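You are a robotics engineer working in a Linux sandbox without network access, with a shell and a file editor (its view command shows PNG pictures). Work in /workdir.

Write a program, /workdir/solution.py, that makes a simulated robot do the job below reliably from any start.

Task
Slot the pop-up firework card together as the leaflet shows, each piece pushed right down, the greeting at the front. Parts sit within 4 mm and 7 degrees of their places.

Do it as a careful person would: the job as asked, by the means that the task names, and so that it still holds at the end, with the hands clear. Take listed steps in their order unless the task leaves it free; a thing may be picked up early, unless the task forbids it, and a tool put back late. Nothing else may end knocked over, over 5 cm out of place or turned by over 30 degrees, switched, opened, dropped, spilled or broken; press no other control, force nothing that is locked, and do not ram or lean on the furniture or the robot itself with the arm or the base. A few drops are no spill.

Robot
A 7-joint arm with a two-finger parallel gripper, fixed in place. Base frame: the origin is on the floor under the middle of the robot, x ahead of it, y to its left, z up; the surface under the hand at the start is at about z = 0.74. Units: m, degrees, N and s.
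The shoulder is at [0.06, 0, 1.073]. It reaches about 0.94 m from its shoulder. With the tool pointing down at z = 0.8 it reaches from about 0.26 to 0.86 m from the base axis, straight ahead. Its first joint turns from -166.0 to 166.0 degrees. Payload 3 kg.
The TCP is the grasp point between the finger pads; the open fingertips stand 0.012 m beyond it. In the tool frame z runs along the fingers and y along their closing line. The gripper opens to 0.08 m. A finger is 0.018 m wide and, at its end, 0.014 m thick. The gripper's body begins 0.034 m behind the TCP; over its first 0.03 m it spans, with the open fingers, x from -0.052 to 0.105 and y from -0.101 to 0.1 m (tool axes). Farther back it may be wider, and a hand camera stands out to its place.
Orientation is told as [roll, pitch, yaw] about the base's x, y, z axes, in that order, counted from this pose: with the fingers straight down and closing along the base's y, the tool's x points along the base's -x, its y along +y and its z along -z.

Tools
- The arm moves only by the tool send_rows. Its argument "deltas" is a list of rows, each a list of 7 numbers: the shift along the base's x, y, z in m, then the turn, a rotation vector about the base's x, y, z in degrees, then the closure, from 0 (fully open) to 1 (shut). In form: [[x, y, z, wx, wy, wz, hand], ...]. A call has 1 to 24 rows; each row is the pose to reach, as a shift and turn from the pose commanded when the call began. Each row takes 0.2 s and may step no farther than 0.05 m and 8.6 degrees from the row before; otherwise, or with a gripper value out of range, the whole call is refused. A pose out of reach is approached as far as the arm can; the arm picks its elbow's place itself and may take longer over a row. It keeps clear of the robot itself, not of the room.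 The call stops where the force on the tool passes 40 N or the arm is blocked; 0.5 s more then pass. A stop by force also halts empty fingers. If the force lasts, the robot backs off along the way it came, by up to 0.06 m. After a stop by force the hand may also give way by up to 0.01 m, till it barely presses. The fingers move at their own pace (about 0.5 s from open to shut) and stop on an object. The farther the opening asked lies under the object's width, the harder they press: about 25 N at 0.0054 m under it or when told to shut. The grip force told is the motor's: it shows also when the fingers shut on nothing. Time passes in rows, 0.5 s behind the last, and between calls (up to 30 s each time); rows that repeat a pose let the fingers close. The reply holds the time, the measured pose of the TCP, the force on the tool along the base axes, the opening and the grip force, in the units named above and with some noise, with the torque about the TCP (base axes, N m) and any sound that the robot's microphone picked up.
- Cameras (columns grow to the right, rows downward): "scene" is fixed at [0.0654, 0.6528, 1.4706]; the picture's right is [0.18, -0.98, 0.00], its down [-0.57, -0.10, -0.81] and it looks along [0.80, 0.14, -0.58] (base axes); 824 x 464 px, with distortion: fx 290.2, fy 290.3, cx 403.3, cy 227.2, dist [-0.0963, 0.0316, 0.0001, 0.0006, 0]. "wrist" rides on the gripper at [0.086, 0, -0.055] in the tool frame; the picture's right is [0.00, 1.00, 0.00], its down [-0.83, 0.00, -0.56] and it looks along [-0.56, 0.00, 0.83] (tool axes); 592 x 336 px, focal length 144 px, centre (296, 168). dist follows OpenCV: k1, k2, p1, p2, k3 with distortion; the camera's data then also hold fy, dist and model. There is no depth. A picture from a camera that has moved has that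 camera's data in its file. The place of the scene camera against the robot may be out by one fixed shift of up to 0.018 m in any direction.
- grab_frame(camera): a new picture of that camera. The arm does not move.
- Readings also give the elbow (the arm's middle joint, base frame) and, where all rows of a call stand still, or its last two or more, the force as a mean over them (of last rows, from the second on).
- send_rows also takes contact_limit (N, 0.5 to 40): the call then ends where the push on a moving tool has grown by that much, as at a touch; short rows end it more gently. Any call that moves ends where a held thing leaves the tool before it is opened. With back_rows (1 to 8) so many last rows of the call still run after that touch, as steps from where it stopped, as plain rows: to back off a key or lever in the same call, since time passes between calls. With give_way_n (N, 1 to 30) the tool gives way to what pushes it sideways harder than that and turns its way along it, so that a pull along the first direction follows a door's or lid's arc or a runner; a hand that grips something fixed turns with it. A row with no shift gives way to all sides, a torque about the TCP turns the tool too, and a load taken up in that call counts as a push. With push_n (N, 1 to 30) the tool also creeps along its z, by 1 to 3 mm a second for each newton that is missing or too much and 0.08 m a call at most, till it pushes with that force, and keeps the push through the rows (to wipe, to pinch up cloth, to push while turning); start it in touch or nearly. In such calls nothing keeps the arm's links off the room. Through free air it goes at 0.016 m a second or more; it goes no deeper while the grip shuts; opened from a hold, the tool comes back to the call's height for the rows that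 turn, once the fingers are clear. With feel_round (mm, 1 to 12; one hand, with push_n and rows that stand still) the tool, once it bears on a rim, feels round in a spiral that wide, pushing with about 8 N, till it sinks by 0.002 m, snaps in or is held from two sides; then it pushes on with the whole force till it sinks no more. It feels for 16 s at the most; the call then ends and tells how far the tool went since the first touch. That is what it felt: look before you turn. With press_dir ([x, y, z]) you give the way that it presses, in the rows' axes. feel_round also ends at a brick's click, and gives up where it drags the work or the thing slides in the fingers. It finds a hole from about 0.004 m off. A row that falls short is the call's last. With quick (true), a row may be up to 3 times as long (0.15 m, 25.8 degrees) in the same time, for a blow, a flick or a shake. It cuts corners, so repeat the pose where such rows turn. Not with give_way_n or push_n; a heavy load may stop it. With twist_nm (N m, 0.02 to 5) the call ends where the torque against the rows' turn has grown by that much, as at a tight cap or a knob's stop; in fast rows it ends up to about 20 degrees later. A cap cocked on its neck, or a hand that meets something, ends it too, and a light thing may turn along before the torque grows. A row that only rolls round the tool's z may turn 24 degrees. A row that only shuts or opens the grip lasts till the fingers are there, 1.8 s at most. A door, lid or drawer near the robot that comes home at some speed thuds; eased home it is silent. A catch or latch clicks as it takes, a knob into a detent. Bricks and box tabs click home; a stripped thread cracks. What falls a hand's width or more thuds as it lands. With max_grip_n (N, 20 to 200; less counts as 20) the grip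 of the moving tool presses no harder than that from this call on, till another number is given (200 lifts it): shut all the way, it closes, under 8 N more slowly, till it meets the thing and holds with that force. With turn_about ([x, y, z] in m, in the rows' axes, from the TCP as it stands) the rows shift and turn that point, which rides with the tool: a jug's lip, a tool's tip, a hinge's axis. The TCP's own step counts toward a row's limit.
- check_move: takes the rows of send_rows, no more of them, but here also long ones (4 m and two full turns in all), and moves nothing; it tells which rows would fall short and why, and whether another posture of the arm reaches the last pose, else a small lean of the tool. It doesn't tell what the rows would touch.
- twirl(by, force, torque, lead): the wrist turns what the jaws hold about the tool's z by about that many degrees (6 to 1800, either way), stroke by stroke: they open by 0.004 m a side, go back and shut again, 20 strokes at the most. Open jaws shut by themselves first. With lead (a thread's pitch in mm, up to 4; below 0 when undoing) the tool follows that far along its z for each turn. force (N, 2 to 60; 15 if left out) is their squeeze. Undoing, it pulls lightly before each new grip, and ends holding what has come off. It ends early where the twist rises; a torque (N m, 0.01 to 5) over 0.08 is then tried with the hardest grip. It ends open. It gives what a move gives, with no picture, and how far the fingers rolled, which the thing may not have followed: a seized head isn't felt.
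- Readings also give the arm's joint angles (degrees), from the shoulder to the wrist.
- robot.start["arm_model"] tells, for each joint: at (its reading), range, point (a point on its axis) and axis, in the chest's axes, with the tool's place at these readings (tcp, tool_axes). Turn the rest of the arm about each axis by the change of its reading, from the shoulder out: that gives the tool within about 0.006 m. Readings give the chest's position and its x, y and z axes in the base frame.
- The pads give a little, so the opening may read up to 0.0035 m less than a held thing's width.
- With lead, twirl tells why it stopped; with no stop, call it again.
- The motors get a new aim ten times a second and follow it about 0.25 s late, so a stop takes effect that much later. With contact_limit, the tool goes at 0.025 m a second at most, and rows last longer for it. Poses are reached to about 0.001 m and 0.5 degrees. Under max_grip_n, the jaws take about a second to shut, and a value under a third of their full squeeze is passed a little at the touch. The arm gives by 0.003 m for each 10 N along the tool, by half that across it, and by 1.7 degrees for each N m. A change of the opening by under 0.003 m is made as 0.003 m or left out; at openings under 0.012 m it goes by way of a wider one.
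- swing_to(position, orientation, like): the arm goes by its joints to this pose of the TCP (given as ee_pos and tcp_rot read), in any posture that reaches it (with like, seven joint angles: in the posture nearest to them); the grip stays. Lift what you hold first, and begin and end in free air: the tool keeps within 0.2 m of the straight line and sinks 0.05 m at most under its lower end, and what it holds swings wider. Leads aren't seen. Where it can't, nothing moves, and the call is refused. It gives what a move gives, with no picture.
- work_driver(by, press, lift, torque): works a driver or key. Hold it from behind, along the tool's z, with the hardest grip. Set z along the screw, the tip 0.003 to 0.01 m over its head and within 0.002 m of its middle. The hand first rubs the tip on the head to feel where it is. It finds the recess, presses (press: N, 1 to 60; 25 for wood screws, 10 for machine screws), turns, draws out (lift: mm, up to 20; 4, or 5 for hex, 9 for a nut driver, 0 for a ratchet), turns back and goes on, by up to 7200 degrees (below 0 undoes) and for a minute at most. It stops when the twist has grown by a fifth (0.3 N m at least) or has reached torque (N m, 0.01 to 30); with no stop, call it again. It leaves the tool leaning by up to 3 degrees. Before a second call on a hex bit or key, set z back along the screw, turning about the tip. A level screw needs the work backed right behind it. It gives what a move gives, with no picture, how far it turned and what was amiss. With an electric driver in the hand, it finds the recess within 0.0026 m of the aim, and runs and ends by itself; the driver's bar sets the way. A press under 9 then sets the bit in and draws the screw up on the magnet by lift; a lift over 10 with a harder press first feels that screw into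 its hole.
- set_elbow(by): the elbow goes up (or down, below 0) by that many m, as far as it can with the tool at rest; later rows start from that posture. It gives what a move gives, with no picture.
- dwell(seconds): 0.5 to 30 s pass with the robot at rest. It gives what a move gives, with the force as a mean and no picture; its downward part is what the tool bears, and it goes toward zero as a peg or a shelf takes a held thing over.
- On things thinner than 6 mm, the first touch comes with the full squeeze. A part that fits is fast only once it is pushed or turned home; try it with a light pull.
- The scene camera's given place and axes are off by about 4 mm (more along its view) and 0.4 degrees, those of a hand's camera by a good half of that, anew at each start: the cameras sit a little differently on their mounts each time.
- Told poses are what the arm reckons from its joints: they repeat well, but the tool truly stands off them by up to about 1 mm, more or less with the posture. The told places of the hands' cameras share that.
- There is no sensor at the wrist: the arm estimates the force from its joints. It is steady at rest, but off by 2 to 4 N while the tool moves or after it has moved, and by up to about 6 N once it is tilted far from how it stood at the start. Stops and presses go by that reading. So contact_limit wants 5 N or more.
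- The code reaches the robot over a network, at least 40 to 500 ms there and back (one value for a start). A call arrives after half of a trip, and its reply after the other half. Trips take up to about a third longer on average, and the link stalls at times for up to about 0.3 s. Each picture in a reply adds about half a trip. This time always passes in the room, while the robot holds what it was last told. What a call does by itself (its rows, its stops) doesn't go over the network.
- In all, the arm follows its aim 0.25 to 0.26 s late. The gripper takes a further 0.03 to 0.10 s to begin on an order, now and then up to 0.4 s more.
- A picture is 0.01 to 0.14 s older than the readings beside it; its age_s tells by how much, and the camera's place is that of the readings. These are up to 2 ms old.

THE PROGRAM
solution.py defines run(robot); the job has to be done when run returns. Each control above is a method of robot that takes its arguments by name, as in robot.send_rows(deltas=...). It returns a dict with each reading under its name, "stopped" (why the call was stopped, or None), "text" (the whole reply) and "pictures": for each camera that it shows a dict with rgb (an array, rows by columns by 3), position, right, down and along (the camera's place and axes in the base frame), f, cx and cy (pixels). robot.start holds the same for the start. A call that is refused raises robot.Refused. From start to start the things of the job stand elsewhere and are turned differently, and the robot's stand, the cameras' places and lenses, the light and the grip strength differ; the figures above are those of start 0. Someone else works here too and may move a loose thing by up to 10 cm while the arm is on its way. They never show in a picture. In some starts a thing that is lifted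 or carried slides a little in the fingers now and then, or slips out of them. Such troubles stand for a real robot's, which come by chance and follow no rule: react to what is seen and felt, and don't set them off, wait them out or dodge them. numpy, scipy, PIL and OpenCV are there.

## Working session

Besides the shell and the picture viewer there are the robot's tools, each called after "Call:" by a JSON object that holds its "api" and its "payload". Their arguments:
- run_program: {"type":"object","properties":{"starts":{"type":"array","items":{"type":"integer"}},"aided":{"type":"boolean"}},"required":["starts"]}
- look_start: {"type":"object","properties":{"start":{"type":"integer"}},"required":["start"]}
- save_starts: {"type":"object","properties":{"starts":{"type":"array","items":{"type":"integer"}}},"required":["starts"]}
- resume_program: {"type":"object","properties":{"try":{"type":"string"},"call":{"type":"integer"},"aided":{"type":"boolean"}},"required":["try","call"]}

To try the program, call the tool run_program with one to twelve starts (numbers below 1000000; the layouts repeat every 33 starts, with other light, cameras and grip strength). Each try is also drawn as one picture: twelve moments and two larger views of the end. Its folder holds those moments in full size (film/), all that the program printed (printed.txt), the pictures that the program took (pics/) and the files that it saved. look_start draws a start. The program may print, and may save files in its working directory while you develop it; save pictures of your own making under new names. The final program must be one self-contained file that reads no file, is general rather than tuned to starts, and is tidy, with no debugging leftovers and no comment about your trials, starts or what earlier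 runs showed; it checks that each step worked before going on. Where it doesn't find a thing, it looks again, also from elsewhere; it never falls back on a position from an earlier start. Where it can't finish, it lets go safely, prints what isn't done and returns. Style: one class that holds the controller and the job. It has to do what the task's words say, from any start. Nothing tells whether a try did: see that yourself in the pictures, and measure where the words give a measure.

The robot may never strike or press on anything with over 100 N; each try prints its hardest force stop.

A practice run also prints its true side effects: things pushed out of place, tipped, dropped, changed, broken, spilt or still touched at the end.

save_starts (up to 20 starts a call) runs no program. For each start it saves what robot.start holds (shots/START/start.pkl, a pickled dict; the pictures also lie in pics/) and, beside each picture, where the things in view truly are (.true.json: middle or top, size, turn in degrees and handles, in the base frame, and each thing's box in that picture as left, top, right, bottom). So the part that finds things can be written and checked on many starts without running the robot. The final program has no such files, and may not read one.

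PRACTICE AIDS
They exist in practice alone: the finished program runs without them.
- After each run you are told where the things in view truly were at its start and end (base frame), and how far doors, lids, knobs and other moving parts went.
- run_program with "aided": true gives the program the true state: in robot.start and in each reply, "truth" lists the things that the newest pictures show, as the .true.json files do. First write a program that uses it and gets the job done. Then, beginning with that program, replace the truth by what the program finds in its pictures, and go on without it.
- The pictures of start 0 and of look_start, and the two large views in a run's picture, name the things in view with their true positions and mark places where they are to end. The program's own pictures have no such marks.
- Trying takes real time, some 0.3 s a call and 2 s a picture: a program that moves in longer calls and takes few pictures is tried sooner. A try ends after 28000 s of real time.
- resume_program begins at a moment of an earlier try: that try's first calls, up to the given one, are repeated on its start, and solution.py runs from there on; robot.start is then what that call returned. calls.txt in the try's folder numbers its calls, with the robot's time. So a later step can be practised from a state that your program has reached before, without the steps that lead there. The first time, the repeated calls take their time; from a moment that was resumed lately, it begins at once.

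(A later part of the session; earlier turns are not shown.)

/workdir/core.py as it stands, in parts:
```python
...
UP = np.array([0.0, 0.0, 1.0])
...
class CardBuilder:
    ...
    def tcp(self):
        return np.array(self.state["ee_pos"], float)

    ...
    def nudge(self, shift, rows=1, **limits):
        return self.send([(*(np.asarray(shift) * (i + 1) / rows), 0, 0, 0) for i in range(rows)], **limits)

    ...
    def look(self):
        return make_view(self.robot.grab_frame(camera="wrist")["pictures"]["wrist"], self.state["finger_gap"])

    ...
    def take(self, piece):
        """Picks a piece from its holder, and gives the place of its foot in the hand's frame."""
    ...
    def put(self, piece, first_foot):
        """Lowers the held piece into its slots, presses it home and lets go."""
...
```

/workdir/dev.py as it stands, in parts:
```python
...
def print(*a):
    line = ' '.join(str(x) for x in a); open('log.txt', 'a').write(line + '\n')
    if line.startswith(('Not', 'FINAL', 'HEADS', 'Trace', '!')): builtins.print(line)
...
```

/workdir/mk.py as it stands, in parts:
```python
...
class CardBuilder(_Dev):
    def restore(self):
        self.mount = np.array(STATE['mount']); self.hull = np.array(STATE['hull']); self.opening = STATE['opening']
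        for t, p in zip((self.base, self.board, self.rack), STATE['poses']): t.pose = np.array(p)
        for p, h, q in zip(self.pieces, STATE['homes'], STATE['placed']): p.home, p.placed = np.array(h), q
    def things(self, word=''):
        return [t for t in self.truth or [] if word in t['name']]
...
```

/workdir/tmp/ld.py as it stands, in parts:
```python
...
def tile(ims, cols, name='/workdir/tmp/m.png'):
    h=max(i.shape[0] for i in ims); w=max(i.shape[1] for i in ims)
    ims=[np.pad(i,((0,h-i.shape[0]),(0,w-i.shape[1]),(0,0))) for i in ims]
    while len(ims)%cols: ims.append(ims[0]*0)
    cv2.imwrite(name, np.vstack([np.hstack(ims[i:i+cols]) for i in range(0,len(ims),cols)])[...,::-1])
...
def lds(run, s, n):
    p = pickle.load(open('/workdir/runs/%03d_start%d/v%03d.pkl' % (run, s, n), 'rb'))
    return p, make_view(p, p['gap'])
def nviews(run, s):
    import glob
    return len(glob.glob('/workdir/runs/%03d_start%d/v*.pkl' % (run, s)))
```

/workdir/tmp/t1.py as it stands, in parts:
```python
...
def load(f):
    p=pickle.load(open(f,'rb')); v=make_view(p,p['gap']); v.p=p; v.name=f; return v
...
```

```bash
cd /workdir && cat dev.py mk.py tmp/ld.py; ls runs | tail -30; ls tmp
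```

```text
# ---- development logging ----
import pickle, time, traceback
np.set_printoptions(suppress=True, linewidth=200, precision=3)
_Core = CardBuilder
import builtins
def print(*a):
    line = ' '.join(str(x) for x in a); open('log.txt', 'a').write(line + '\n')
    if line.startswith(('Not', 'FINAL', 'HEADS', 'Trace', '!')): builtins.print(line)
_fs = find_slide
def find_slide(*a):
    r = _fs(*a); print('   slide', (np.array(r[:3]) * [1e3, 1e3, 1]).round(2), *r[3:]); return r
class CardBuilder(_Core):
    n = 0; tag = 'survey'; truth = None; calls = 0
    def send(self, rows, **k):
        r = super().send(rows, **k); self.calls += 1
        self.trace.append((self.tag, rows[-1], self.state['ee_pos'], self.state['tcp_rot'], self.state['wrist_force'], self.state['finger_gap'], self.state['clock']))
        if not r: print('   STOP', self.state['stopped'][:70], self.tcp, self.state['wrist_force'])
        if 'sound' in self.state or 'heard' in self.state['text']: print('   SOUND', [l for l in self.state['text'].split('\n') if 'sound' in l or 'heard' in l])
        return r
    def look(self):
        o = self.robot.grab_frame(camera='wrist'); p = dict(o['pictures']['wrist'])
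        self.truth = o.get('truth')
        p.update(ee=self.state['ee_pos'], rot=self.state['tcp_rot'], gap=self.state['finger_gap'], truth=self.truth, tag=self.tag, mount=self.mount,
                 poses=[t.pose for t in (self.base, self.board, self.rack)], held=self.held and self.held.name, foot=getattr(self, 'lastfoot', None))
        pickle.dump(p, open('v%03d.pkl' % self.n, 'wb')); self.n += 1
        return make_view(p, p['gap'])
    def err(self, thing):
        for t in self.truth or []:
            if t['name'].endswith(thing.name): return ((thing.pose - [*t['centre'][:2], t['yaw']]) * [1e3, 1e3, 0]).round(1)[:2], float(round(wrap(thing.pose[2] - t['yaw']), 1))
    def track(self, thing, view):
        old = thing.pose.copy(); sh = fit(thing, thing.pose, [view], self.mount)[2]
        r = super().track(thing, view)
        print('  track v%03d' % (self.n - 1), thing.name, r, '%.2f' % sh, ((thing.pose - old) * [1e3, 1e3, 1]).round(2), self.err(thing) or ''); return r
    def locate(self, thing, *a):
        r = super().locate(thing, *a); print(' locate', thing.name, r, thing.pose, r and self.err(thing)); return r
    def calibrate(self):
        r = super().calibrate(); print(' mount', self.mount * [1e3, 1e3, 1e3, 1, 1, 1]); return r
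    def greeting(self, s):
        r = super().greeting(s); print(' greeting', s, round(r, 3)); return r
    def slide(self, thing, spot, turn, opening, goal, lift):
        print(' slide', thing.name, thing.pose, '->', goal, spot, turn); self.tag = 'slide'; return super().slide(thing, spot, turn, opening, goal, lift)
    def card(self):
        if not self.truth: return ''
        o = {}; st = []; bd = ''
        for t in self.truth:
            x, y, z = to_local(self.base.pose, t['centre']) * 1e3
            if abs(x) > 70 or abs(y) > 70 or z > 110: continue
            if 'firework' in t['name']:
                c = round(x / 40); r = ['short', 'medium', 'tall'].index(t['name'].split()[0]); o[r, c] = (x - 40 * c, y + 39 - 26 * r, t['tilt'])
            if 'strut' in t['name']: st.append((round(x), round(y), t['tilt']))
            if 'backd' in t['name']: bd = 'bd %+.0f,%+.0f/%d' % (x, y - 39, t['tilt'])
        return ' '.join('%d,%d/%d' % s for s in sorted(st)) + ' | ' + ' '.join('%+.0f,%+.0f/%d' % o[k] for k in sorted(o)) + ' ' + bd
    def take(self, piece):
        self.tag = 'take ' + piece.name; self.save(piece)
        print(piece.name, 'clock', self.state['clock'], 'call', self.calls + self.n)
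        self.lastfoot = super().take(piece); print('   foot', self.lastfoot * 1e3); return self.lastfoot
    def save(self, piece):
        pickle.dump(dict(mount=self.mount, poses=[t.pose for t in (self.base, self.board, self.rack)], homes=[p.home for p in self.pieces], placed=[p.placed for p in self.pieces], hull=self.hull, opening=self.opening, call=self.calls + self.n), open('state%02d.pk' % self.pieces.index(piece) if False else 'state%02d.pk' % [p.name for p in self.pieces].index(piece.name), 'wb'))
    def insert(self, piece, foot, pitch, *a):
        self.tag = 'insert ' + piece.name; r = super().insert(piece, foot, pitch, *a)
        p, ang = self.hand_pose(piece, foot, pitch, 0)
        print('   insert', r, 'off', ((self.tcp - p) * 1e3).round(1), wrap(self.angles - ang).round(1), self.state['wrist_force']); return r
    def put(self, piece, *a):
        self.tag = 'put ' + piece.name; r = super().put(piece, *a)
        if self.truth: self.tag = 'after'; self.look(); print('   CARD', self.card())
        return r
    def inspect(self):
        self.tag = 'inspect'; r = super().inspect(); print('HEADS', ' '.join('%.2f(%+.1f,%+.1f)' % (s, *(d[:2] * 1e3)) for _, s, d in r)); print('FINAL', self.card()); return r
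    def run(self):
        self.trace = []
        try: super().run()
        except Exception: print(traceback.format_exc())
        pickle.dump(self.trace, open('trace.pk', 'wb')); print('cpu', time.process_time())
"""mk.py rundir state exp.py : builds solution.py = core + dev + restored state + experiment"""
import sys, pickle, numpy as np
d, n, exp = sys.argv[1:4]
s = pickle.load(open('runs/%s/state%02d.pk' % (d, int(n)), 'rb'))
lit = repr({k: (np.array(v).tolist() if k != 'placed' else v) for k, v in s.items()})
open('solution.py', 'w').write(open('core.py').read() + open('dev.py').read() + '''
STATE = %s
_Dev = CardBuilder
class CardBuilder(_Dev):
    def restore(self):
        self.mount = np.array(STATE['mount']); self.hull = np.array(STATE['hull']); self.opening = STATE['opening']
        for t, p in zip((self.base, self.board, self.rack), STATE['poses']): t.pose = np.array(p)
        for p, h, q in zip(self.pieces, STATE['homes'], STATE['placed']): p.home, p.placed = np.array(h), q
    def things(self, word=''):
        return [t for t in self.truth or [] if word in t['name']]
''' % lit + open(exp).read())
print('state call', s['call'])
import sys, pickle, numpy as np, cv2
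sys.path.insert(0,'/workdir')
import core
from core import *
np.set_printoptions(suppress=True, linewidth=200, precision=3)
def ld(run, n):
    import glob
    d = glob.glob('/workdir/runs/%03d_*' % run)[0]
    p = pickle.load(open('%s/v%03d.pkl' % (d, n), 'rb'))
    return p, make_view(p, p['gap'])
class R: 
    start = {'chest position':[0,0,1.073]}
def builder():
    return CardBuilder(R)
def tile(ims, cols, name='/workdir/tmp/m.png'):
    h=max(i.shape[0] for i in ims); w=max(i.shape[1] for i in ims)
    ims=[np.pad(i,((0,h-i.shape[0]),(0,w-i.shape[1]),(0,0))) for i in ims]
    while len(ims)%cols: ims.append(ims[0]*0)
    cv2.imwrite(name, np.vstack([np.hstack(ims[i:i+cols]) for i in range(0,len(ims),cols)])[...,::-1])
def big(p, s=3, box=None):
    im=cv2.resize(p['rgb'],None,fx=s,fy=s,interpolation=cv2.INTER_CUBIC); return im
def dots(im, px, s, col=(255,0,0), r=1):
    for u,v in np.asarray(px).reshape(-1,2):
        if abs(u)<5000 and abs(v)<5000: cv2.circle(im,(int(round((u+.5)*s-.5)),int(round((v+.5)*s-.5))),r,col,-1)
def lds(run, s, n):
    p = pickle.load(open('/workdir/runs/%03d_start%d/v%03d.pkl' % (run, s, n), 'rb'))
    return p, make_view(p, p['gap'])
def nviews(run, s):
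    import glob
    return len(glob.glob('/workdir/runs/%03d_start%d/v*.pkl' % (run, s)))
012_start3
012_start4
012_start5
012_start7
012_start8
012_start9
013_start1
013_start6
014_start1
015_start0
015_start1
015_start2
015_start6
016_start1
016_start3
016_start4
016_start5
017_start10
017_start11
017_start12
017_start13
017_start14
017_start7
017_start8
017_start9
018_start5
019_start5
020_start1
021_start9
022_start10
core_v16.py
e1.py
e2.py
e3.py
e4.py
held.py
ld.py
lean.py
lib.py
m.png
m1.png
mont.py
mount6.npy
ortho.py
show.py
t1.py
t10.py
t11.py
t2.py
t3.py
t4.py
t5.py
t6.py
t7.py
t8.py
t9.py
tab.py
tab2.py
vis.py
zoom.py
```

View /workdir/start0/pics/000_scene.png

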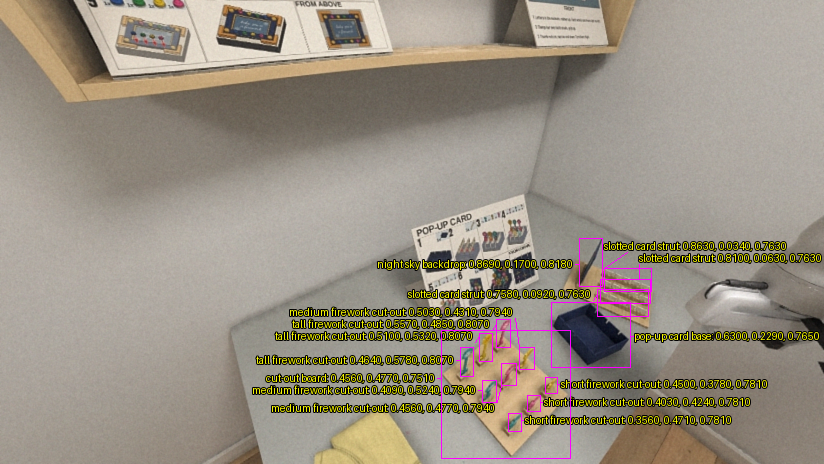

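```bash
cd /workdir && ls runs/017_start10 | grep -v pkl | head -30; grep -E "CARD|insert|slide" runs/017_start10/log.txt | tail -42; cat tmp/e4.py tmp/e3.py; diff tmp/core_v16.py core.py | head -150
```

```text
calls.txt
film
film.png
log.txt
pics
printed.txt
solution.py
state00.pk
state01.pk
state02.pk
state03.pk
state04.pk
state05.pk
state06.pk
state07.pk
state08.pk
state09.pk
state10.pk
state11.pk
state12.pk
trace.pk
 slide base [  0.489   0.42  233.066] -> [  0.489   0.42  316.126] [0.065 0.    0.044] 90
   slide [-0.28 -0.34  0.02]
   insert True off [-0.4 -0.3 -0.2] [0.1 0.2 0.1] [-0.5, -1.4, 2.5]
   CARD -40,1/0 |  
   slide [ 0.15  0.03 -0.01]
   insert True off [ 0.1 -0.2  0.1] [-0.2 -0.1  0. ] [-0.7, -1.4, 0.9]
   CARD -40,0/0 1,0/0 |  
   slide [-0.35 -0.43  0.02]
   insert True off [-0.8 -0.7 -0.1] [0.2 0.  0.4] [0.5, 0.5, 2.1]
   CARD -40,1/0 -1,1/0 40,1/0 |  
   slide [-0.25  1.34  0.19]
   insert True off [0.4 0.  1.3] [0.2 0.2 0.2] [1.3, -0.1, 3.5]
   CARD -40,1/0 -1,0/0 40,0/0 | +0,-1/0 
   slide [-0.18  0.92  0.14]
   insert True off [ 0.5 -0.6  1.5] [ 0.1 -0.2  0.2] [1.4, -0.7, 0.9]
   CARD -40,1/0 -1,1/0 40,0/0 | -1,+0/0 +0,+1/0 
   slide [-0.32  0.03  0.15]
   insert True off [ 0.2 -0.3 -0.1] [ 0.2 -0.1  0.1] [-0.7, -0.3, 3.2]
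   CARD -40,1/0 -1,0/0 40,1/0 | -1,+0/0 +0,+0/0 -0,+1/0 
   slide [-0.14  0.4   0.11]
   insert True off [-0.1  0.4  0.3] [ 0.1 -0.1 -0.4] [-0.2, -0.9, 2.4]
   CARD -40,0/0 -1,1/0 40,1/0 | -1,+1/0 +0,+1/0 +0,+1/0 -1,-1/3 
   slide [-0.12  1.54  0.18]
   insert True off [-0.   0.1  2.2] [ 0.4 -0.1  0. ] [0.9, 1.5, 0.8]
   CARD -40,0/0 -1,1/0 40,0/0 | -0,+0/0 +1,+1/0 +0,+1/0 -1,-1/3 -1,-2/5 
   slide [-0.42  0.07  0.25]
   insert True off [-0.2 -0.3  1.6] [ 0.2  0.1 -0.1] [0.8, -0.8, 0.3]
   CARD -40,0/0 -1,1/0 40,0/0 | -0,+0/0 +1,+1/0 +0,-0/0 -1,-1/3 -1,-2/5 -3,+1/5 
   slide [-0.1   0.47  0.11]
   insert True off [-0.2 -0.3  0.7] [ 0.  -0.2 -0.1] [-0.2, -1.3, 2.8]
   CARD -40,0/0 -1,1/0 40,0/0 | -1,+0/0 -0,-0/0 -1,+0/0 -1,-1/4 -1,-2/5 -4,+1/5 -1,-4/5 
   slide [-0.1   0.37  0.1 ]
   insert True off [0.5 1.2 0.2] [ 0.4  0.  -0.1] [0.0, -1.1, 2.0]
   CARD -41,1/0 0,0/0 40,0/0 | -1,+1/0 +0,+1/0 -0,+0/0 -1,-2/5 -1,-2/5 -3,+1/5 -1,-3/5 -1,-1/2 
   slide [-0.22  0.34  0.18]
   insert True off [-0.1  0.6  1.6] [0.3 0.1 0.4] [0.9, 0.0, 1.0]
   CARD -40,0/0 0,0/0 40,1/0 | -1,+0/0 +0,+1/0 +1,+1/0 -1,-2/5 -1,-2/5 +3,+1/5 -1,-3/5 -1,-2/3 -4,-0/6 
 slide strut board [  0.776   0.256 313.025] -> [  0.717   0.232 313.025] [ 0.    -0.085  0.025] 90
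   slide [-0.15 -0.37  0.08]
   insert True off [-0.1  0.2 -0.2] [0.1 0.1 0.1] [1.1, 0.4, 2.6]
   CARD -40,0/0 0,0/0 40,1/0 | -1,+0/0 +0,+0/0 -0,+1/0 -0,-2/5 -0,-3/5 +3,+0/5 -1,-4/5 -5,-3/6 +5,-1/6 bd -0,+0/0
 slide strut board [  0.717   0.232 313.247] -> [  0.776   0.256 313.192] [ 0.    -0.085  0.025] 90
    def build(self):
        self.restore()
        for p in self.pieces: p.placed = True
        for k in range(3):
            found = self.inspect()
            if k == 2: break
            for piece, score, off in found[::-1]:
                if np.linalg.norm(off) > 0.003:
                    self.tag = 'straighten ' + piece.name
                    self.straighten(piece, off); self.look(); print('!', piece.name[:12], self.card())
    def build(self):
        self.restore()
        spots = [(-0.17, -0.15), (-0.10, -0.15), (-0.03, -0.15), (0.04, -0.15), (0.11, -0.15), (0.18, -0.15), (0.0, -0.04), (-0.07, 0.04), (0.05, 0.04)]
        for piece, (x, y) in zip(self.cutouts, spots):
            foot = self.take(piece)
            Y = self.board.pose[2]
            hi = 0.89 - foot[2]
            p = to_world(self.board.pose, [x - 0.04, y, 0.031]) - foot[2] * UP
            self.travel(np.r_[p[:2], hi], (0, 0, Y + 180), hi)
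            self.go(p, (0, 0, Y + 180))
            rows = [[*map(float, 0.02 * (i + 1) * heading(Y) + (i > 2) * (i - 2) * 0.02 * UP), 0, 0, 0, 1.0 if i < 1 else 0.9] for i in range(5)]
            self.state = self.robot.send_rows(deltas=rows); self.opening = 0.008
            self.rise(0.97); self.look_at(p, Y + 90, 0.0, 0.97)
            t = min(self.things(piece.name.split()[0]), key=lambda t: np.linalg.norm(np.array(t['centre'][:2]) - p[:2]))
            print('!', piece.name, (to_local(self.board.pose, t['centre']) * 1e3 - [x * 1e3, y * 1e3, 0]).round(0), round(wrap(t['yaw'] - Y)), t['tilt'])
        for turn in (0, 120, 240): self.look_at(to_world(self.board.pose, [-0.1, 0, 0]), Y + turn, 0.1, 0.97)
6a7
> from functools import partial
148a150,153
> def dark(rgb):
>     return np.clip((0.75 - rgb[..., :2].min(-1)) / 0.3, 0, 1)
> 
> 
266,271c271,282
< def find_head(views, mount, pose, middle, colour, span=12):
<     """How well a firework's head of this colour shows near its middle, and how far off it is along x and y."""
<     shifts = np.array(list(itertools.product(np.arange(-span, span + 0.1, 0.75), repeat=2))) * MM
<     spokes = np.array([heading(a)[[1, 2, 0]] for a in range(15, 360, 15)])
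<     spokes = spokes[spokes[:, 2] > -0.9]
<     places = middle + np.pad(shifts, ((0, 0), (0, 1)))
---
> def overlap(view, mount, mask, points, outward):
>     """How well sets of contour points part a mask's inside from its outside, from -1 to 1."""
>     inner, outer = (project(view, mount, points + side * outward) for side in (-1, 1))
>     return np.mean((sample(mask, inner) - sample(mask, outer)) * in_sight(view, inner), -1)
> 
> 
> def find_top(views, mount, pose, place, piece, span=12):
>     """How well the top of an upright piece shows near where it should, and how far off it is along x and y."""
>     shifts = np.array([(x, y, 0) for x, y in itertools.product(np.arange(-span, span + 0.1, 0.75), repeat=2)]) * MM
>     points, outward = np.moveaxis(piece.contour[piece.contour[:, 0, 2] > piece.height - 1.8 * HEAD], 1, 0)
>     points = to_world(pose, place + shifts[:, None] + points)
>     outward = outward @ [heading(pose[2]), heading(pose[2] + 90), UP]
274,278c285,289
<         eye = to_local(pose, camera(view, mount)[0]) - middle
<         rings = [project(view, mount, to_world(pose, places[:, None] + r * MM * spokes)) for r in (12.5, 14, 18, 20)]
<         if abs(eye[1]) > 0.35 * np.linalg.norm(eye) and in_sight(view, rings[0]).mean() > 0.9:
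<             tint = cv2.GaussianBlur(tinted(view.rgb, colour), (0, 0), 0.7)
<             scores.append(sum(sign * sample(tint, ring).mean(1) for sign, ring in zip((0.5, 0.5, -0.5, -0.5), rings)))
---
>         eye = to_local(pose, camera(view, mount)[0]) - place - piece.height * UP
>         shown = in_sight(view, project(view, mount, points)).mean()
>         if abs(eye[1]) > 0.35 * np.linalg.norm(eye) and shown > 0.6:
>             mask = cv2.GaussianBlur(piece.material(view.rgb), (0, 0), 0.7)
>             scores.append(np.mean([overlap(view, mount, mask, points, r * MM * outward) for r in (2, 3.8)], 0) / shown)
302c313
<         for span, material in ((reach, lambda rgb: piece.shade * np.log(np.abs(rgb.mean(-1)) + 0.05)), (1.5, None)):
---
>         for span, material in ((reach, lambda rgb: shade * np.log(np.abs(rgb.mean(-1)) + 0.05)), (1.5, None)):
305a317
>     shade = -1 if piece.material is dark else 1
315,316c327,329
< def make_thing(name, material, boxes):
<     return Record(name=name, material=material, boxes=boxes, edges=edge_points(boxes), pose=None)
---
> def make_thing(name, material, boxes, handle=None):
>     """A thing on the table. handle is where along y it may be pinched, and how wide it is there, in mm."""
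>     return Record(name=name, material=material, boxes=boxes, edges=edge_points(boxes), handle=handle, pose=None)
319,322c332,351
< def make_piece(name, holder, home, slot, turn, width, height, seat, depth, ends, colour=None, lean=0, shade=1):
<     """A flat piece; lengths in mm. turn is the hand's yaw in the frames of holder and base, depth that of the
<     grip under the top, and ends are the corners between which the camera sees it, from the middle of the foot."""
<     return Record(name=name, holder=holder, home=np.r_[home, 9] * MM, slot=np.r_[slot, seat] * MM + [0, 0.4 * MM, 0], turn=turn,
---
> def make_piece(name, material, holder, home, slot, size, depth, turn=180):
>     """A flat piece; lengths in mm. depth is that of the grip under its top, turn the hand's yaw on holder and base.
> 
>     Its contour holds points and outward normals, and ends the corners between which the camera sees it in the
>     fingers, both from the middle of its foot.
>     """
>     width, height = size
>     if width > 35:
>         corners = [(-width / 2, 0), (-width / 2, height), (width / 2, height), (width / 2, 0)]
>         ends = [corners[0], corners[2] if height > 35 else (-9, height)]
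>     else:
>         half = [(11, 0), (11, 24), (3.5, 24)] + [16.2 * heading(a)[:2] + [0, height - 17.5] for a in range(-78, 90, 24)]
>         corners = [(-x, z) for x, z in half] + half[::-1]
>         ends = [corners[0], (-8.75, height - 2.35)]
>     corners = np.insert(corners, 1, 0, axis=1) * MM
>     contour = []
>     for a, b in zip(corners, np.roll(corners, -1, 0)):
>         count = round(np.linalg.norm(b - a) / (6 * MM))
>         contour += [(a + (i + 0.5) / count * (b - a), np.cross(b - a, [0, 1, 0]) / np.linalg.norm(b - a)) for i in range(count)]
>     return Record(name=name, material=material, holder=holder, home=np.r_[home, 9] * MM, slot=np.array(slot) * MM, turn=turn,
324c353
<                   colour=colour, lean=lean, shade=shade, placed=False)
---
>                   contour=np.array(contour), placed=False)
336c365
<             box(x, y, 34, 16, 9, 23) for x in (-66, 0, 66) for y in (-75, 0, 75)])
---
>             box(x, y, 34, 16, 9, 23) for x in (-66, 0, 66) for y in (-75, 0, 75)], (-75, 34))
338,340c367,368
<             box(x, -40, 16, 148.5, 9, 23) for x in (-60, 0, 60)])
<         self.struts = [make_piece(f"{side} strut", self.rack, (60 * i, -40), (40 * i, 0), 90, 137, 28, 22, -1,
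<                                   [(-68.5, 0), (-9, 28)])
---
>             box(x, -40, 16, 148.5, 9, 23) for x in (-60, 0, 60)], (-85, 16))
>         self.struts = [make_piece(f"{side} strut", None, self.rack, (60 * i, -40), (40 * i, 0, 22), (137, 28), -1, 90)
342,345c370,371
<         self.cutouts = [make_piece(f"{size} {colour} cut-out", self.board, (66 * (i - 1), 75 * (row - 1)),
<                                    (40 * (i - 1), 26 * row - 39), 180, 35, height, 26, 5,
<                                    [(-11, 0), (-8.75, height - 2.35)],
<                                    colour, 3 * (row > 0))
---
>         self.cutouts = [make_piece(f"{size} {colour} cut-out", partial(tinted, colour=colour), self.board,
>                                    (66 * (i - 1), 75 * (row - 1)), (40 * (i - 1), 26 * row - 39, 26), (35, height), 5)
347,348c373
<         self.backdrop = make_piece("backdrop", self.rack, (0, 85), (0, 39), 180, 121, 138, 26, 8,
<                                    [(-60.5, 0), (60.5, 138)], shade=-1)
---
>         self.backdrop = make_piece("backdrop", dark, self.rack, (0, 85), (0, 39, 26), (121, 138), 8)
515,516c540
<                     match = [[find_head(views, self.mount, pose, pocket + (piece.height - HEAD) * UP, piece.colour, 4.5)[0]
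<                               for pocket in pockets] for piece in row]
---
>                     match = [[find_top(views, self.mount, pose, pocket, piece, 4.5)[0] for pocket in pockets] for piece in row]
546,547c570,571
<     def rail(self, pose):
<         return to_world(pose, [0, -85 * MM, 25 * MM])
---
>     def handle(self, holder):
>         return np.array([0, holder.handle[0], 25]) * MM
549,551c573,576
<     def rack_spot(self, pieces, base):
<         """The nearest pose of the strut board that brings these pieces within reach and leaves the base room."""
<         now = self.rack.pose
---
>     def holder_spot(self, pieces, base):
>         """The nearest pose of their board that brings these pieces within reach and leaves the base room."""
>         holder = pieces[0].holder
>         now = holder.pose
563,564c588,589
<                     room = min([room, hand_room(self.rail(pose), pose[2] + 90, card)] + [
<                         distance(now + t * (pose - now), self.rack.boxes[0], outline(self.base, base)) for t in (0.5, 1)])
---
>                     room = min([room, hand_room(to_world(pose, self.handle(holder)), pose[2] + 90, card)] + [
>                         distance(now + t * (pose - now), holder.boxes[0], outline(self.base, base)) for t in (0.5, 1)])
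573c598
<         now, later = self.base.pose, self.rack_spot([self.backdrop], None)
---
>         now, later = self.base.pose, self.holder_spot([self.backdrop], None)
649c674,675
<     def shift_rack(self, plan):
---
>     def shift(self, holder, plan):
>         """Draws a board along the table until it stands where the plan wants it."""
652c678
<             if np.abs(outline(self.rack, goal) - outline(self.rack, self.rack.pose)).max() < 4 * MM:
---
>             if np.abs(outline(holder, goal) - outline(holder, holder.pose)).max() < 4 * MM:
654c680
<             self.slide(self.rack, to_local(self.rack.pose, self.rail(self.rack.pose)), 90, 35 * MM, goal, 0)
---
>             self.slide(holder, self.handle(holder), 90, (holder.handle[1] + 18) * MM, goal, 0)
661c687
```

```bash
cd /workdir && for d in 016_start5 017_start11 016_start4; do echo == $d; grep -nE "slide \[|Not|clock|SOUND" runs/$d/log.txt | tail -28 | cut -c1-110; done; grep -h "   slide" runs/01[2-7]*/log.txt | awk '{gsub(/[][]/," "); if ($3<-1.5) print}'; grep -l "slipped" runs/*/log.txt runs/*/printed.txt; grep -h "slipped" runs/*/printed.txt
```

```text
== 016_start5
18:left strut clock 109.2 call 60
44:   slide [ 0.09  0.06 -0.01]
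47:middle strut clock 237.7 call 143
52:   slide [-0.07 -0.17  0.  ]
55:right strut clock 283.9 call 177
60:   slide [0.03 0.32 0.  ]
63:short pink cut-out clock 328.7 call 208
68:   slide [-0.34 -0.07  0.16]
71:short yellow cut-out clock 373.2 call 240
76:   slide [-0.05 -0.1   1.56]
79:short teal cut-out clock 415.4 call 272
83:Not finished: the hand did not get to [0.397 0.498 0.971]: stopped in row 5: the held thing left the tool; 
== 017_start11
16:left strut clock 80.9 call 49
21:   slide [-0.44  0.22  0.04]
24:middle strut clock 119.2 call 81
29:   slide [-0.84 -0.37  0.06]
32:right strut clock 159.7 call 114
37:   slide [-0.82 -0.32  0.06]
40:short pink cut-out clock 200.9 call 147
45:   slide [-0.3  -0.03  0.14]
48:short yellow cut-out clock 241.5 call 179
53:   slide [-0.21  0.01  0.1 ]
56:short teal cut-out clock 279.5 call 211
61:   slide [-0.39  0.42  0.21]
64:medium yellow cut-out clock 319.0 call 242
69:   slide [-0.2   0.06  0.12]
72:medium teal cut-out clock 355.7 call 273
76:   SOUND ['heard: thud']
77:Not finished: the hand did not get to [0.604 0.254 0.997]: stopped in row 6: the held thing left the tool; 
== 016_start4
15:left strut clock 70.1 call 45
20:   slide [-0.27 -0.25  0.02]
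23:middle strut clock 104.4 call 79
28:   slide [-0.27 -0.46  0.02]
31:right strut clock 139.6 call 112
36:   slide [-0.62 -0.4   0.05]
39:short pink cut-out clock 172.6 call 142
44:   slide [-0.26  0.01  0.12]
47:short yellow cut-out clock 207.6 call 175
52:   slide [-0.24  0.19  0.11]
55:short teal cut-out clock 239.9 call 207
60:   slide [-0.02  0.27  0.02]
63:medium yellow cut-out clock 274.7 call 239
68:   slide [-0.26  0.18  0.16]
71:medium teal cut-out clock 307.3 call 271
76:   slide [ -0.14 -15.13   0.04]
79:medium pink cut-out clock 341.0 call 303
84:   slide [-0.34 -1.21  0.11]
87:tall teal cut-out clock 375.7 call 337
92:   slide [-0.12 -0.09  0.07]
95:tall pink cut-out clock 410.0 call 369
100:   slide [-0.25  0.04  0.17]
103:tall yellow cut-out clock 442.3 call 401
108:   slide [-0.34  0.22  0.24]
111:backdrop clock 474.5 call 432
119:   slide [-0.13  0.26  0.06]
   slide  -0.15 -8.93  3.7  
   slide   0.03 -7.73 -0.49 
   slide   0.03 -8.4  -0.47 
   slide   0.06 -7.95 -1.21 
   slide  -0.02 -6.05 -0.25 
   slide  -0.04 -1.94  0.72 
   slide   -0.14 -15.13   0.04 
   slide  -0.48 -1.96  2.16 
   slide  -0.06 -3.75  1.43 
   slide  -0.51 -1.77  2.2  
```

```bash
cd /workdir && cat > tmp/e5.py <<'EOF'
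    def build(self):
        self.restore()
        for p in self.cutouts: p.depth = 0.024
        for piece in [p for p in self.pieces if not p.placed][:2]:
            foot = self.take(piece)
            for k in range(12):
                self.nudge(0.004 * UP, 2); self.look()
                t = min(self.things(piece.name.split()[0]), key=lambda t: np.linalg.norm(np.array(t['centre'][:2]) - self.tcp[:2]))
                print('!', self.state['clock'], self.state['finger_gap'], ((np.array(t['centre']) - self.tcp) * 1e3).round(1), t['tilt'])
            self.put(piece, foot)
EOF
python3 mk.py 016_start5 5 tmp/e5.py
```

```text
state call 272
```

Call:
{"api": "resume_program", "payload": {"try": "016_start5", "call": 272, "aided": true}}

```text
start 5: the program ran to its end; ended at 481 s after 44 calls; force stops 0; side effects: none; picture: runs/023_start5/film.png
truly, at the start (base frame, m): pop-up card base middle [0.702, 0.354, 0.765], turned 170.0 degrees; slotted card strut middle [0.815, 0.199, 0.763], turned 23.0 degrees; slotted card strut middle [0.838, 0.143, 0.763], turned 23.0 degrees; slotted card strut middle [0.861, 0.088, 0.763], turned 23.0 degrees; short firework cut-out middle [0.449, 0.457, 0.781], turned -37.0 degrees; short firework cut-out middle [0.502, 0.417, 0.781], turned -37.0 degrees; short firework cut-out middle [0.397, 0.497, 0.781], turned -37.0 degrees; medium firework cut-out middle [0.547, 0.477, 0.794], turned -37.0 degrees; medium firework cut-out middle [0.442, 0.557, 0.794], turned -37.0 degrees; medium firework cut-out middle [0.495, 0.517, 0.794], turned -37.0 degrees; tall firework cut-out middle [0.489, 0.618, 0.807], turned -37.0 degrees; tall firework cut-out middle [0.594, 0.538, 0.807], turned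 -37.0 degrees; tall firework cut-out middle [0.541, 0.578, 0.807], turned -37.0 degrees; night sky backdrop middle [0.951, 0.191, 0.818], turned -67.0 degrees
truly, at the end (base frame, m): short firework cut-out middle [0.397, 0.497, 0.781], turned -37.0 degrees; medium firework cut-out middle [0.547, 0.477, 0.794], turned -37.0 degrees; medium firework cut-out middle [0.441, 0.555, 0.794], turned -37.0 degrees; medium firework cut-out middle [0.495, 0.517, 0.794], turned -37.0 degrees; tall firework cut-out middle [0.489, 0.618, 0.807], turned -37.0 degrees; tall firework cut-out middle [0.594, 0.538, 0.807], turned -37.0 degrees; tall firework cut-out middle [0.542, 0.578, 0.807], turned -37.0 degrees; night sky backdrop middle [0.918, 0.191, 0.818], turned -67.0 degrees; cut-out board middle [0.495, 0.517, 0.751], turned -37.0 degrees; yellow baby t-shirt middle [0.284, 0.795, 0.748], its own corners (two of the hem, then the upper outer ends) [[0.178, 0.766, 0.742], [0.183, 0.761, 0.755], [0.189, 0.867, 0.745], [0.193, 0.879, 0.749]], the middle of its top edge [0.285, 0.686, 0.761], 32% lying open
Not finished: the short teal cut-out could not be picked up.
```

```bash
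cd /workdir && cat runs/023_start5/log.txt | cut -c1-200; cat runs/023_start5/calls.txt | sed -n 270,300p | cut -c1-200
```

```text
short teal cut-out clock 415.7 call 0
  track v000 cut-out board True 0.77 [ 0.25 -0.31  0.06] (array([ 1. , -0.1]), -0.4)
   STOP stopped in row 6: the force on the tool changed by as much as was aske [0.399 0.499 0.803] [-1.6, 0.6, 1.9]
  track v001 cut-out board True 0.77 [ 0.   -0.32  0.06] (array([ 1. , -0.4]), -0.4)
   STOP stopped in row 6: the force on the tool changed by as much as was aske [0.399 0.498 0.803] [-0.5, 0.8, 0.8]
  track v002 cut-out board True 0.80 [-0.03  0.2  -0.01] (array([ 1. , -0.2]), -0.4)
   STOP stopped in row 6: the force on the tool changed by as much as was aske [0.399 0.497 0.803] [-0.2, -0.5, 1.6]
  track v003 cut-out board True 0.80 [ 0.04 -0.06  0.01] (array([ 1. , -0.2]), -0.4)
   STOP stopped in row 6: the force on the tool changed by as much as was aske [0.399 0.498 0.803] [-0.6, 0.6, 2.3]
  track v004 cut-out board True 0.78 [ 0.07 -0.08 -0.03] (array([ 1.1, -0.3]), -0.4)
   STOP stopped in row 5: the force on the tool changed by as much as was aske [0.398 0.498 0.803] [-0.2, -0.1, 0.8]
  track v005 cut-out board True 0.80 [-0.15  0.16 -0.04] (array([ 0.9, -0.2]), -0.4)
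   STOP stopped in row 6: the force on the tool changed by as much as was aske [0.399 0.498 0.803] [-0.5, -0.5, 1.6]
Not finished: the short teal cut-out could not be picked up.
cpu 1.168963263
270 413.6 s send_rows
271 415.4 s send_rows
272 415.7 s grab_frame
273 417.5 s send_rows
274 419.1 s send_rows
275 422.0 s send_rows
276 423.2 s send_rows
277 423.5 s grab_frame
278 425.1 s send_rows
279 427.1 s send_rows
280 428.6 s send_rows
281 430.5 s send_rows
282 431.9 s send_rows
283 433.2 s send_rows
284 433.6 s grab_frame
285 435.4 s send_rows
286 437.3 s send_rows
287 438.8 s send_rows
288 440.6 s send_rows
289 442.1 s send_rows
290 443.4 s send_rows
291 443.7 s grab_frame
292 445.3 s send_rows
293 447.3 s send_rows
294 448.7 s send_rows
295 450.6 s send_rows
296 452.0 s send_rows
297 453.2 s send_rows
298 453.6 s grab_frame
299 455.2 s send_rows
300 457.2 s send_rows
```

```bash
cd /workdir && cat > tmp/e5.py <<'EOF'
    def build(self):
        self.restore()
        for p in self.cutouts: p.depth = 0.028
        for piece in self.cutouts[6:7]:
            foot = self.take(piece)
            for k in range(8):
                self.nudge(0.012 * UP, 2); self.look()
                t = min(self.things(piece.name.split()[0]), key=lambda t: np.linalg.norm(np.array(t['centre'][:2]) - self.tcp[:2]))
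                print('!', self.state['clock'], self.state['finger_gap'], ((np.array(t['centre']) - self.tcp) * 1e3).round(1), t['tilt'])
            self.put(piece, foot)
EOF
python3 mk.py 016_start5 5 tmp/e5.py
```

```text
state call 272
```

Call:
{"api": "resume_program", "payload": {"try": "016_start5", "call": 272, "aided": true}}

```text
start 5: the program ran to its end; ended at 471 s after 46 calls; force stops 0; side effects: none; picture: runs/024_start5/film.png
truly, at the start (base frame, m): pop-up card base middle [0.702, 0.354, 0.765], turned 170.0 degrees; slotted card strut middle [0.815, 0.199, 0.763], turned 23.0 degrees; slotted card strut middle [0.838, 0.143, 0.763], turned 23.0 degrees; slotted card strut middle [0.861, 0.088, 0.763], turned 23.0 degrees; short firework cut-out middle [0.449, 0.457, 0.781], turned -37.0 degrees; short firework cut-out middle [0.502, 0.417, 0.781], turned -37.0 degrees; short firework cut-out middle [0.397, 0.497, 0.781], turned -37.0 degrees; medium firework cut-out middle [0.547, 0.477, 0.794], turned -37.0 degrees; medium firework cut-out middle [0.442, 0.557, 0.794], turned -37.0 degrees; medium firework cut-out middle [0.495, 0.517, 0.794], turned -37.0 degrees; tall firework cut-out middle [0.489, 0.618, 0.807], turned -37.0 degrees; tall firework cut-out middle [0.594, 0.538, 0.807], turned -37.0 degrees; tall firework cut-out middle [0.541, 0.578, 0.807], turned -37.0 degrees; night sky backdrop middle [0.951, 0.191, 0.818], turned -67.0 degrees
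truly, at the end (base frame, m): pop-up card base middle [0.689, 0.36, 0.765], turned -38.0 degrees; slotted card strut middle [0.657, 0.385, 0.776], turned 52.0 degrees; slotted card strut middle [0.689, 0.361, 0.776], turned 52.0 degrees; slotted card strut middle [0.72, 0.336, 0.776], turned 52.0 degrees; short firework cut-out middle [0.633, 0.354, 0.798], turned -37.0 degrees; short firework cut-out middle [0.665, 0.33, 0.798], turned -38.0 degrees; short firework cut-out middle [0.397, 0.497, 0.781], turned -37.0 degrees; medium firework cut-out middle [0.547, 0.477, 0.794], turned -37.0 degrees; medium firework cut-out middle [0.442, 0.557, 0.794], turned -37.0 degrees; medium firework cut-out middle [0.495, 0.517, 0.794], turned -37.0 degrees; tall firework cut-out middle [0.666, 0.397, 0.824], turned -37.0 degrees; tall firework cut-out middle [0.594, 0.538, 0.807], turned -37.0 degrees; tall firework cut-out middle [0.541, 0.578, 0.807], turned -37.0 degrees; night sky backdrop middle [0.918, 0.191, 0.818], turned -67.0 degrees; cut-out board middle [0.495, 0.517, 0.751], turned -37.0 degrees; pop-up card leaflet middle [0.868, 0.58, 0.873], turned -48.0 degrees
! 431.6 0.003 [ -1.2   0.4 -28.9] 0
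! 433.3 0.003 [ -1.4   0.1 -28.7] 0
! 435.1 0.003 [ -1.    1.  -28.7] 0
! 436.9 0.003 [ -0.9   0.2 -28.8] 0
! 438.7 0.003 [ -1.7   0.9 -29.1] 0
! 440.5 0.003 [ -1.7   0.1 -29.2] 0
! 442.3 0.003 [ -1.1   0.3 -28.8] 0
! 444.2 0.003 [ -1.1   0.  -29. ] 0
```

```bash
cd /workdir && grep '^!' runs/021_start9/log.txt; cat > tmp/t12.py <<'EOF'
from ld import *
n = nviews(21, 9); print(n)
ims=[]
for k in (n-3,n-2,n-1,n-4):
    p,v = lds(21,9,k); ims.append(cv2.resize(p['rgb'][:290,100:492],None,fx=2.2,fy=2.2,interpolation=cv2.INTER_CUBIC))
tile(ims,2)
for t in p['truth']: print(t)
EOF
cd tmp && python3 t12.py | cut -c1-260
```

```text
! short pink cut-out [-15.   1.  32.] -1 0
! short yellow cut-out [-86.   1.  32.] -1 0
5
{'name': 'pop-up card base', 'centre': [0.578, 0.308, 0.765], 'size': [0.133, 0.125, 0.05], 'yaw': -38.0, 'tilt': 0, 'foot_top_z': [0.74, 0.79]}
{'name': 'slotted card strut', 'centre': [0.547, 0.332, 0.776], 'size': [0.137, 0.003, 0.028], 'yaw': 52.0, 'tilt': 0, 'foot_top_z': [0.762, 0.79]}
{'name': 'slotted card strut', 'centre': [0.578, 0.308, 0.776], 'size': [0.137, 0.003, 0.028], 'yaw': 52.0, 'tilt': 0, 'foot_top_z': [0.762, 0.79]}
{'name': 'slotted card strut', 'centre': [0.61, 0.283, 0.776], 'size': [0.137, 0.003, 0.028], 'yaw': 52.0, 'tilt': 0, 'foot_top_z': [0.762, 0.79]}
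{'name': 'short firework cut-out', 'centre': [0.171, 0.522, 0.772], 'size': [0.035, 0.003, 0.064], 'yaw': -39.0, 'tilt': 0, 'foot_top_z': [0.74, 0.804]}
{'name': 'short firework cut-out', 'centre': [0.414, 0.424, 0.781], 'size': [0.035, 0.003, 0.064], 'yaw': -38.0, 'tilt': 0, 'foot_top_z': [0.749, 0.812]}
{'name': 'short firework cut-out', 'centre': [0.311, 0.506, 0.781], 'size': [0.035, 0.003, 0.064], 'yaw': -38.0, 'tilt': 0, 'foot_top_z': [0.749, 0.812]}
{'name': 'medium firework cut-out', 'centre': [0.461, 0.483, 0.794], 'size': [0.035, 0.003, 0.09], 'yaw': -38.0, 'tilt': 0, 'foot_top_z': [0.749, 0.838]}
{'name': 'medium firework cut-out', 'centre': [0.357, 0.565, 0.794], 'size': [0.035, 0.003, 0.09], 'yaw': -38.0, 'tilt': 0, 'foot_top_z': [0.749, 0.838]}
{'name': 'medium firework cut-out', 'centre': [0.409, 0.524, 0.794], 'size': [0.035, 0.003, 0.09], 'yaw': -38.0, 'tilt': 0, 'foot_top_z': [0.749, 0.838]}
{'name': 'tall firework cut-out', 'centre': [0.405, 0.625, 0.807], 'size': [0.035, 0.003, 0.116], 'yaw': -38.0, 'tilt': 2, 'foot_top_z': [0.749, 0.865]}
{'name': 'tall firework cut-out', 'centre': [0.508, 0.544, 0.807], 'size': [0.035, 0.003, 0.116], 'yaw': -38.0, 'tilt': 2, 'foot_top_z': [0.749, 0.865]}
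{'name': 'tall firework cut-out', 'centre': [0.456, 0.585, 0.807], 'size': [0.035, 0.003, 0.116], 'yaw': -38.0, 'tilt': 2, 'foot_top_z': [0.749, 0.865]}
{'name': 'night sky backdrop', 'centre': [0.87, 0.22, 0.818], 'size': [0.121, 0.003, 0.138], 'yaw': -59.0, 'tilt': 2, 'foot_top_z': [0.749, 0.887]}
{'name': 'yellow baby t-shirt', 'centre': [0.214, 0.795, 0.748], 'corners': [[0.108, 0.766, 0.742], [0.203, 0.67, 0.742], [0.323, 0.791, 0.742], [0.205, 0.91, 0.742]], 'top_z': 0.763, 'own_corners': [[0.108, 0.766, 0.742], [0.112, 0.761, 0.755], [0.118, 0.867,
{'name': 'cut-out board', 'centre': [0.409, 0.524, 0.751], 'size': [0.21, 0.22, 0.023], 'yaw': -38.0, 'tilt': 0, 'foot_top_z': [0.74, 0.763]}
```

View /workdir/tmp/m.png

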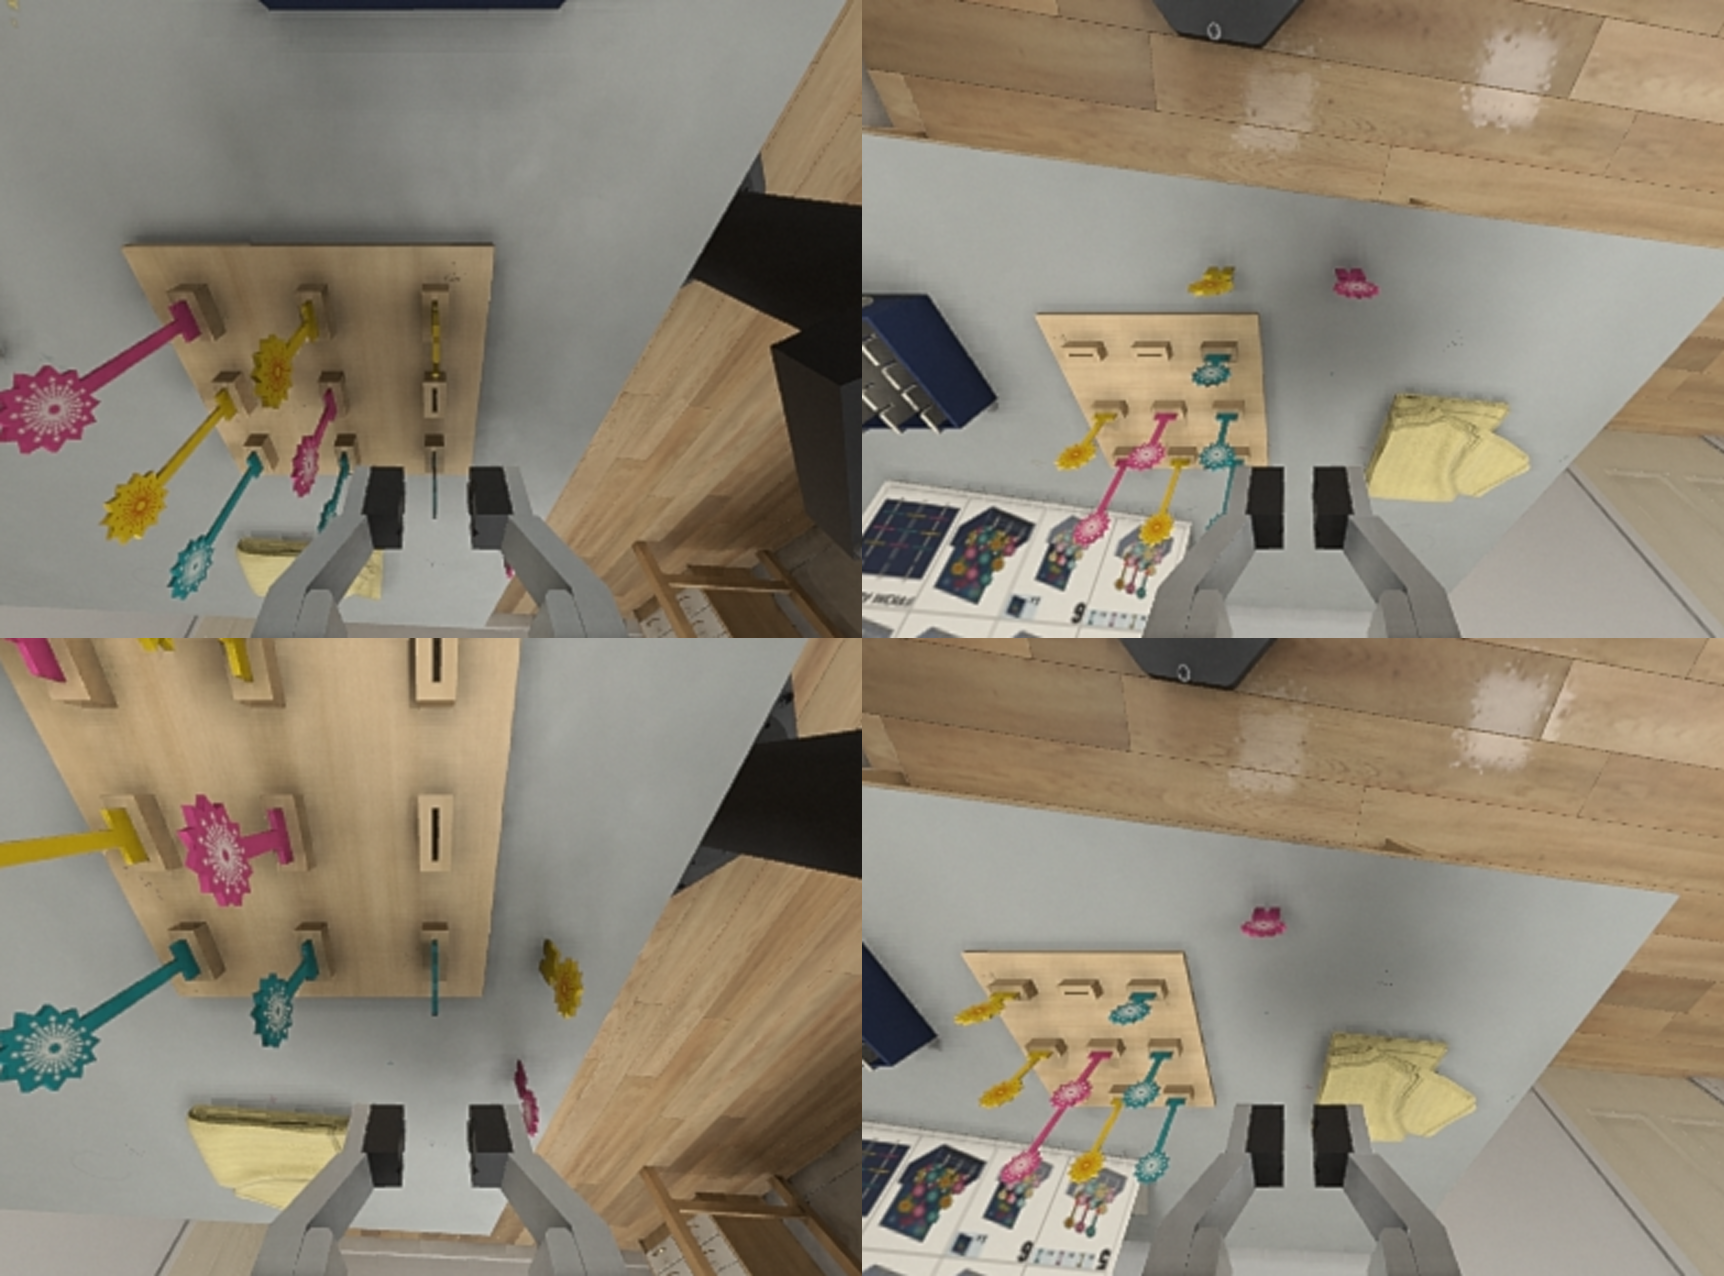

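```bash
cd /workdir && cat > tmp/t12.py <<'EOF'
from ld import *
import glob
for f in sorted(glob.glob('/workdir/runs/0[12][0189]_*/v*.pkl')):
    p=pickle.load(open(f,'rb'))
    for t in p.get('truth') or []:
        if t.get('tilt',0)>20 and ('firework' in t['name'] or 'strut' in t['name']): print(f[14:],t)
EOF
cd tmp && python3 t12.py | cut -c1-400 | tail -8; cat ../runs/021_start9/calls.txt | wc -l; python3 - <<'EOF'
import pickle
for n in (3,6,9): print(pickle.load(open('/workdir/runs/017_start9/state%02d.pk'%n,'rb'))['call'], pickle.load(open('/workdir/runs/017_start9/state%02d.pk'%n,'rb'))['poses'])
EOF
cat e2.py
```

```text
018_start5/v000.pkl {'name': 'short firework cut-out', 'centre': [0.351, 0.486, 0.75], 'size': [0.035, 0.003, 0.064], 'yaw': -87.0, 'tilt': 102, 'foot_top_z': [0.738, 0.762]}
018_start5/v001.pkl {'name': 'short firework cut-out', 'centre': [0.351, 0.486, 0.75], 'size': [0.035, 0.003, 0.064], 'yaw': -87.0, 'tilt': 102, 'foot_top_z': [0.738, 0.762]}
018_start5/v002.pkl {'name': 'short firework cut-out', 'centre': [0.351, 0.486, 0.75], 'size': [0.035, 0.003, 0.064], 'yaw': -87.0, 'tilt': 102, 'foot_top_z': [0.738, 0.762]}
188
145 [array([  0.5773582 ,   0.30672065, -38.20625581]), array([  0.4088695 ,   0.52367747, 321.76302519]), array([7.98910565e-01, 1.77725327e-01, 3.00784369e+02])]
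238 [array([  0.57852146,   0.30818003, -38.22143327]), array([  0.40933974,   0.5241505 , 321.87860012]), array([7.98910565e-01, 1.77725327e-01, 3.00784369e+02])]
331 [array([  0.57879659,   0.30891185, -38.2724159 ]), array([  0.40896815,   0.52428588, 321.75499029]), array([7.98910565e-01, 1.77725327e-01, 3.00784369e+02])]
    def build(self):
        self.restore(); self.opening = 0.03
        Y = self.board.pose[2]
        for turn, roll in ((180, -90), (0, 90)):
            self.travel(to_world(self.board.pose, [0, -0.2, 0.23]), (0, 0, Y + turn))
            for x in (-0.2, -0.1, 0.0, 0.1, 0.2, 0.3, 0.4):
                P = [(to_world(self.board.pose, [x, -0.25, 0.2]), 0), (to_world(self.board.pose, [x, -0.25, 0.17]), roll / 2), (to_world(self.board.pose, [x, -0.25, 0.14]), roll),
                     (to_world(self.board.pose, [x, -0.25, 0.0]), roll), (to_world(self.board.pose, [x, -0.2, 0.0]), roll)]
                rows = [[*map(float, p - self.tcp), *map(float, (turned((r, 0, Y + turn)) * turned(self.angles).inv()).as_rotvec(degrees=True)), 0.5] for p, r in P]
                o = self.robot.check_move(deltas=rows)
                print('!', turn, x, o['text'][:330].replace('\n', ' '), [k for k in o if x == 0 and turn == 0])
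```

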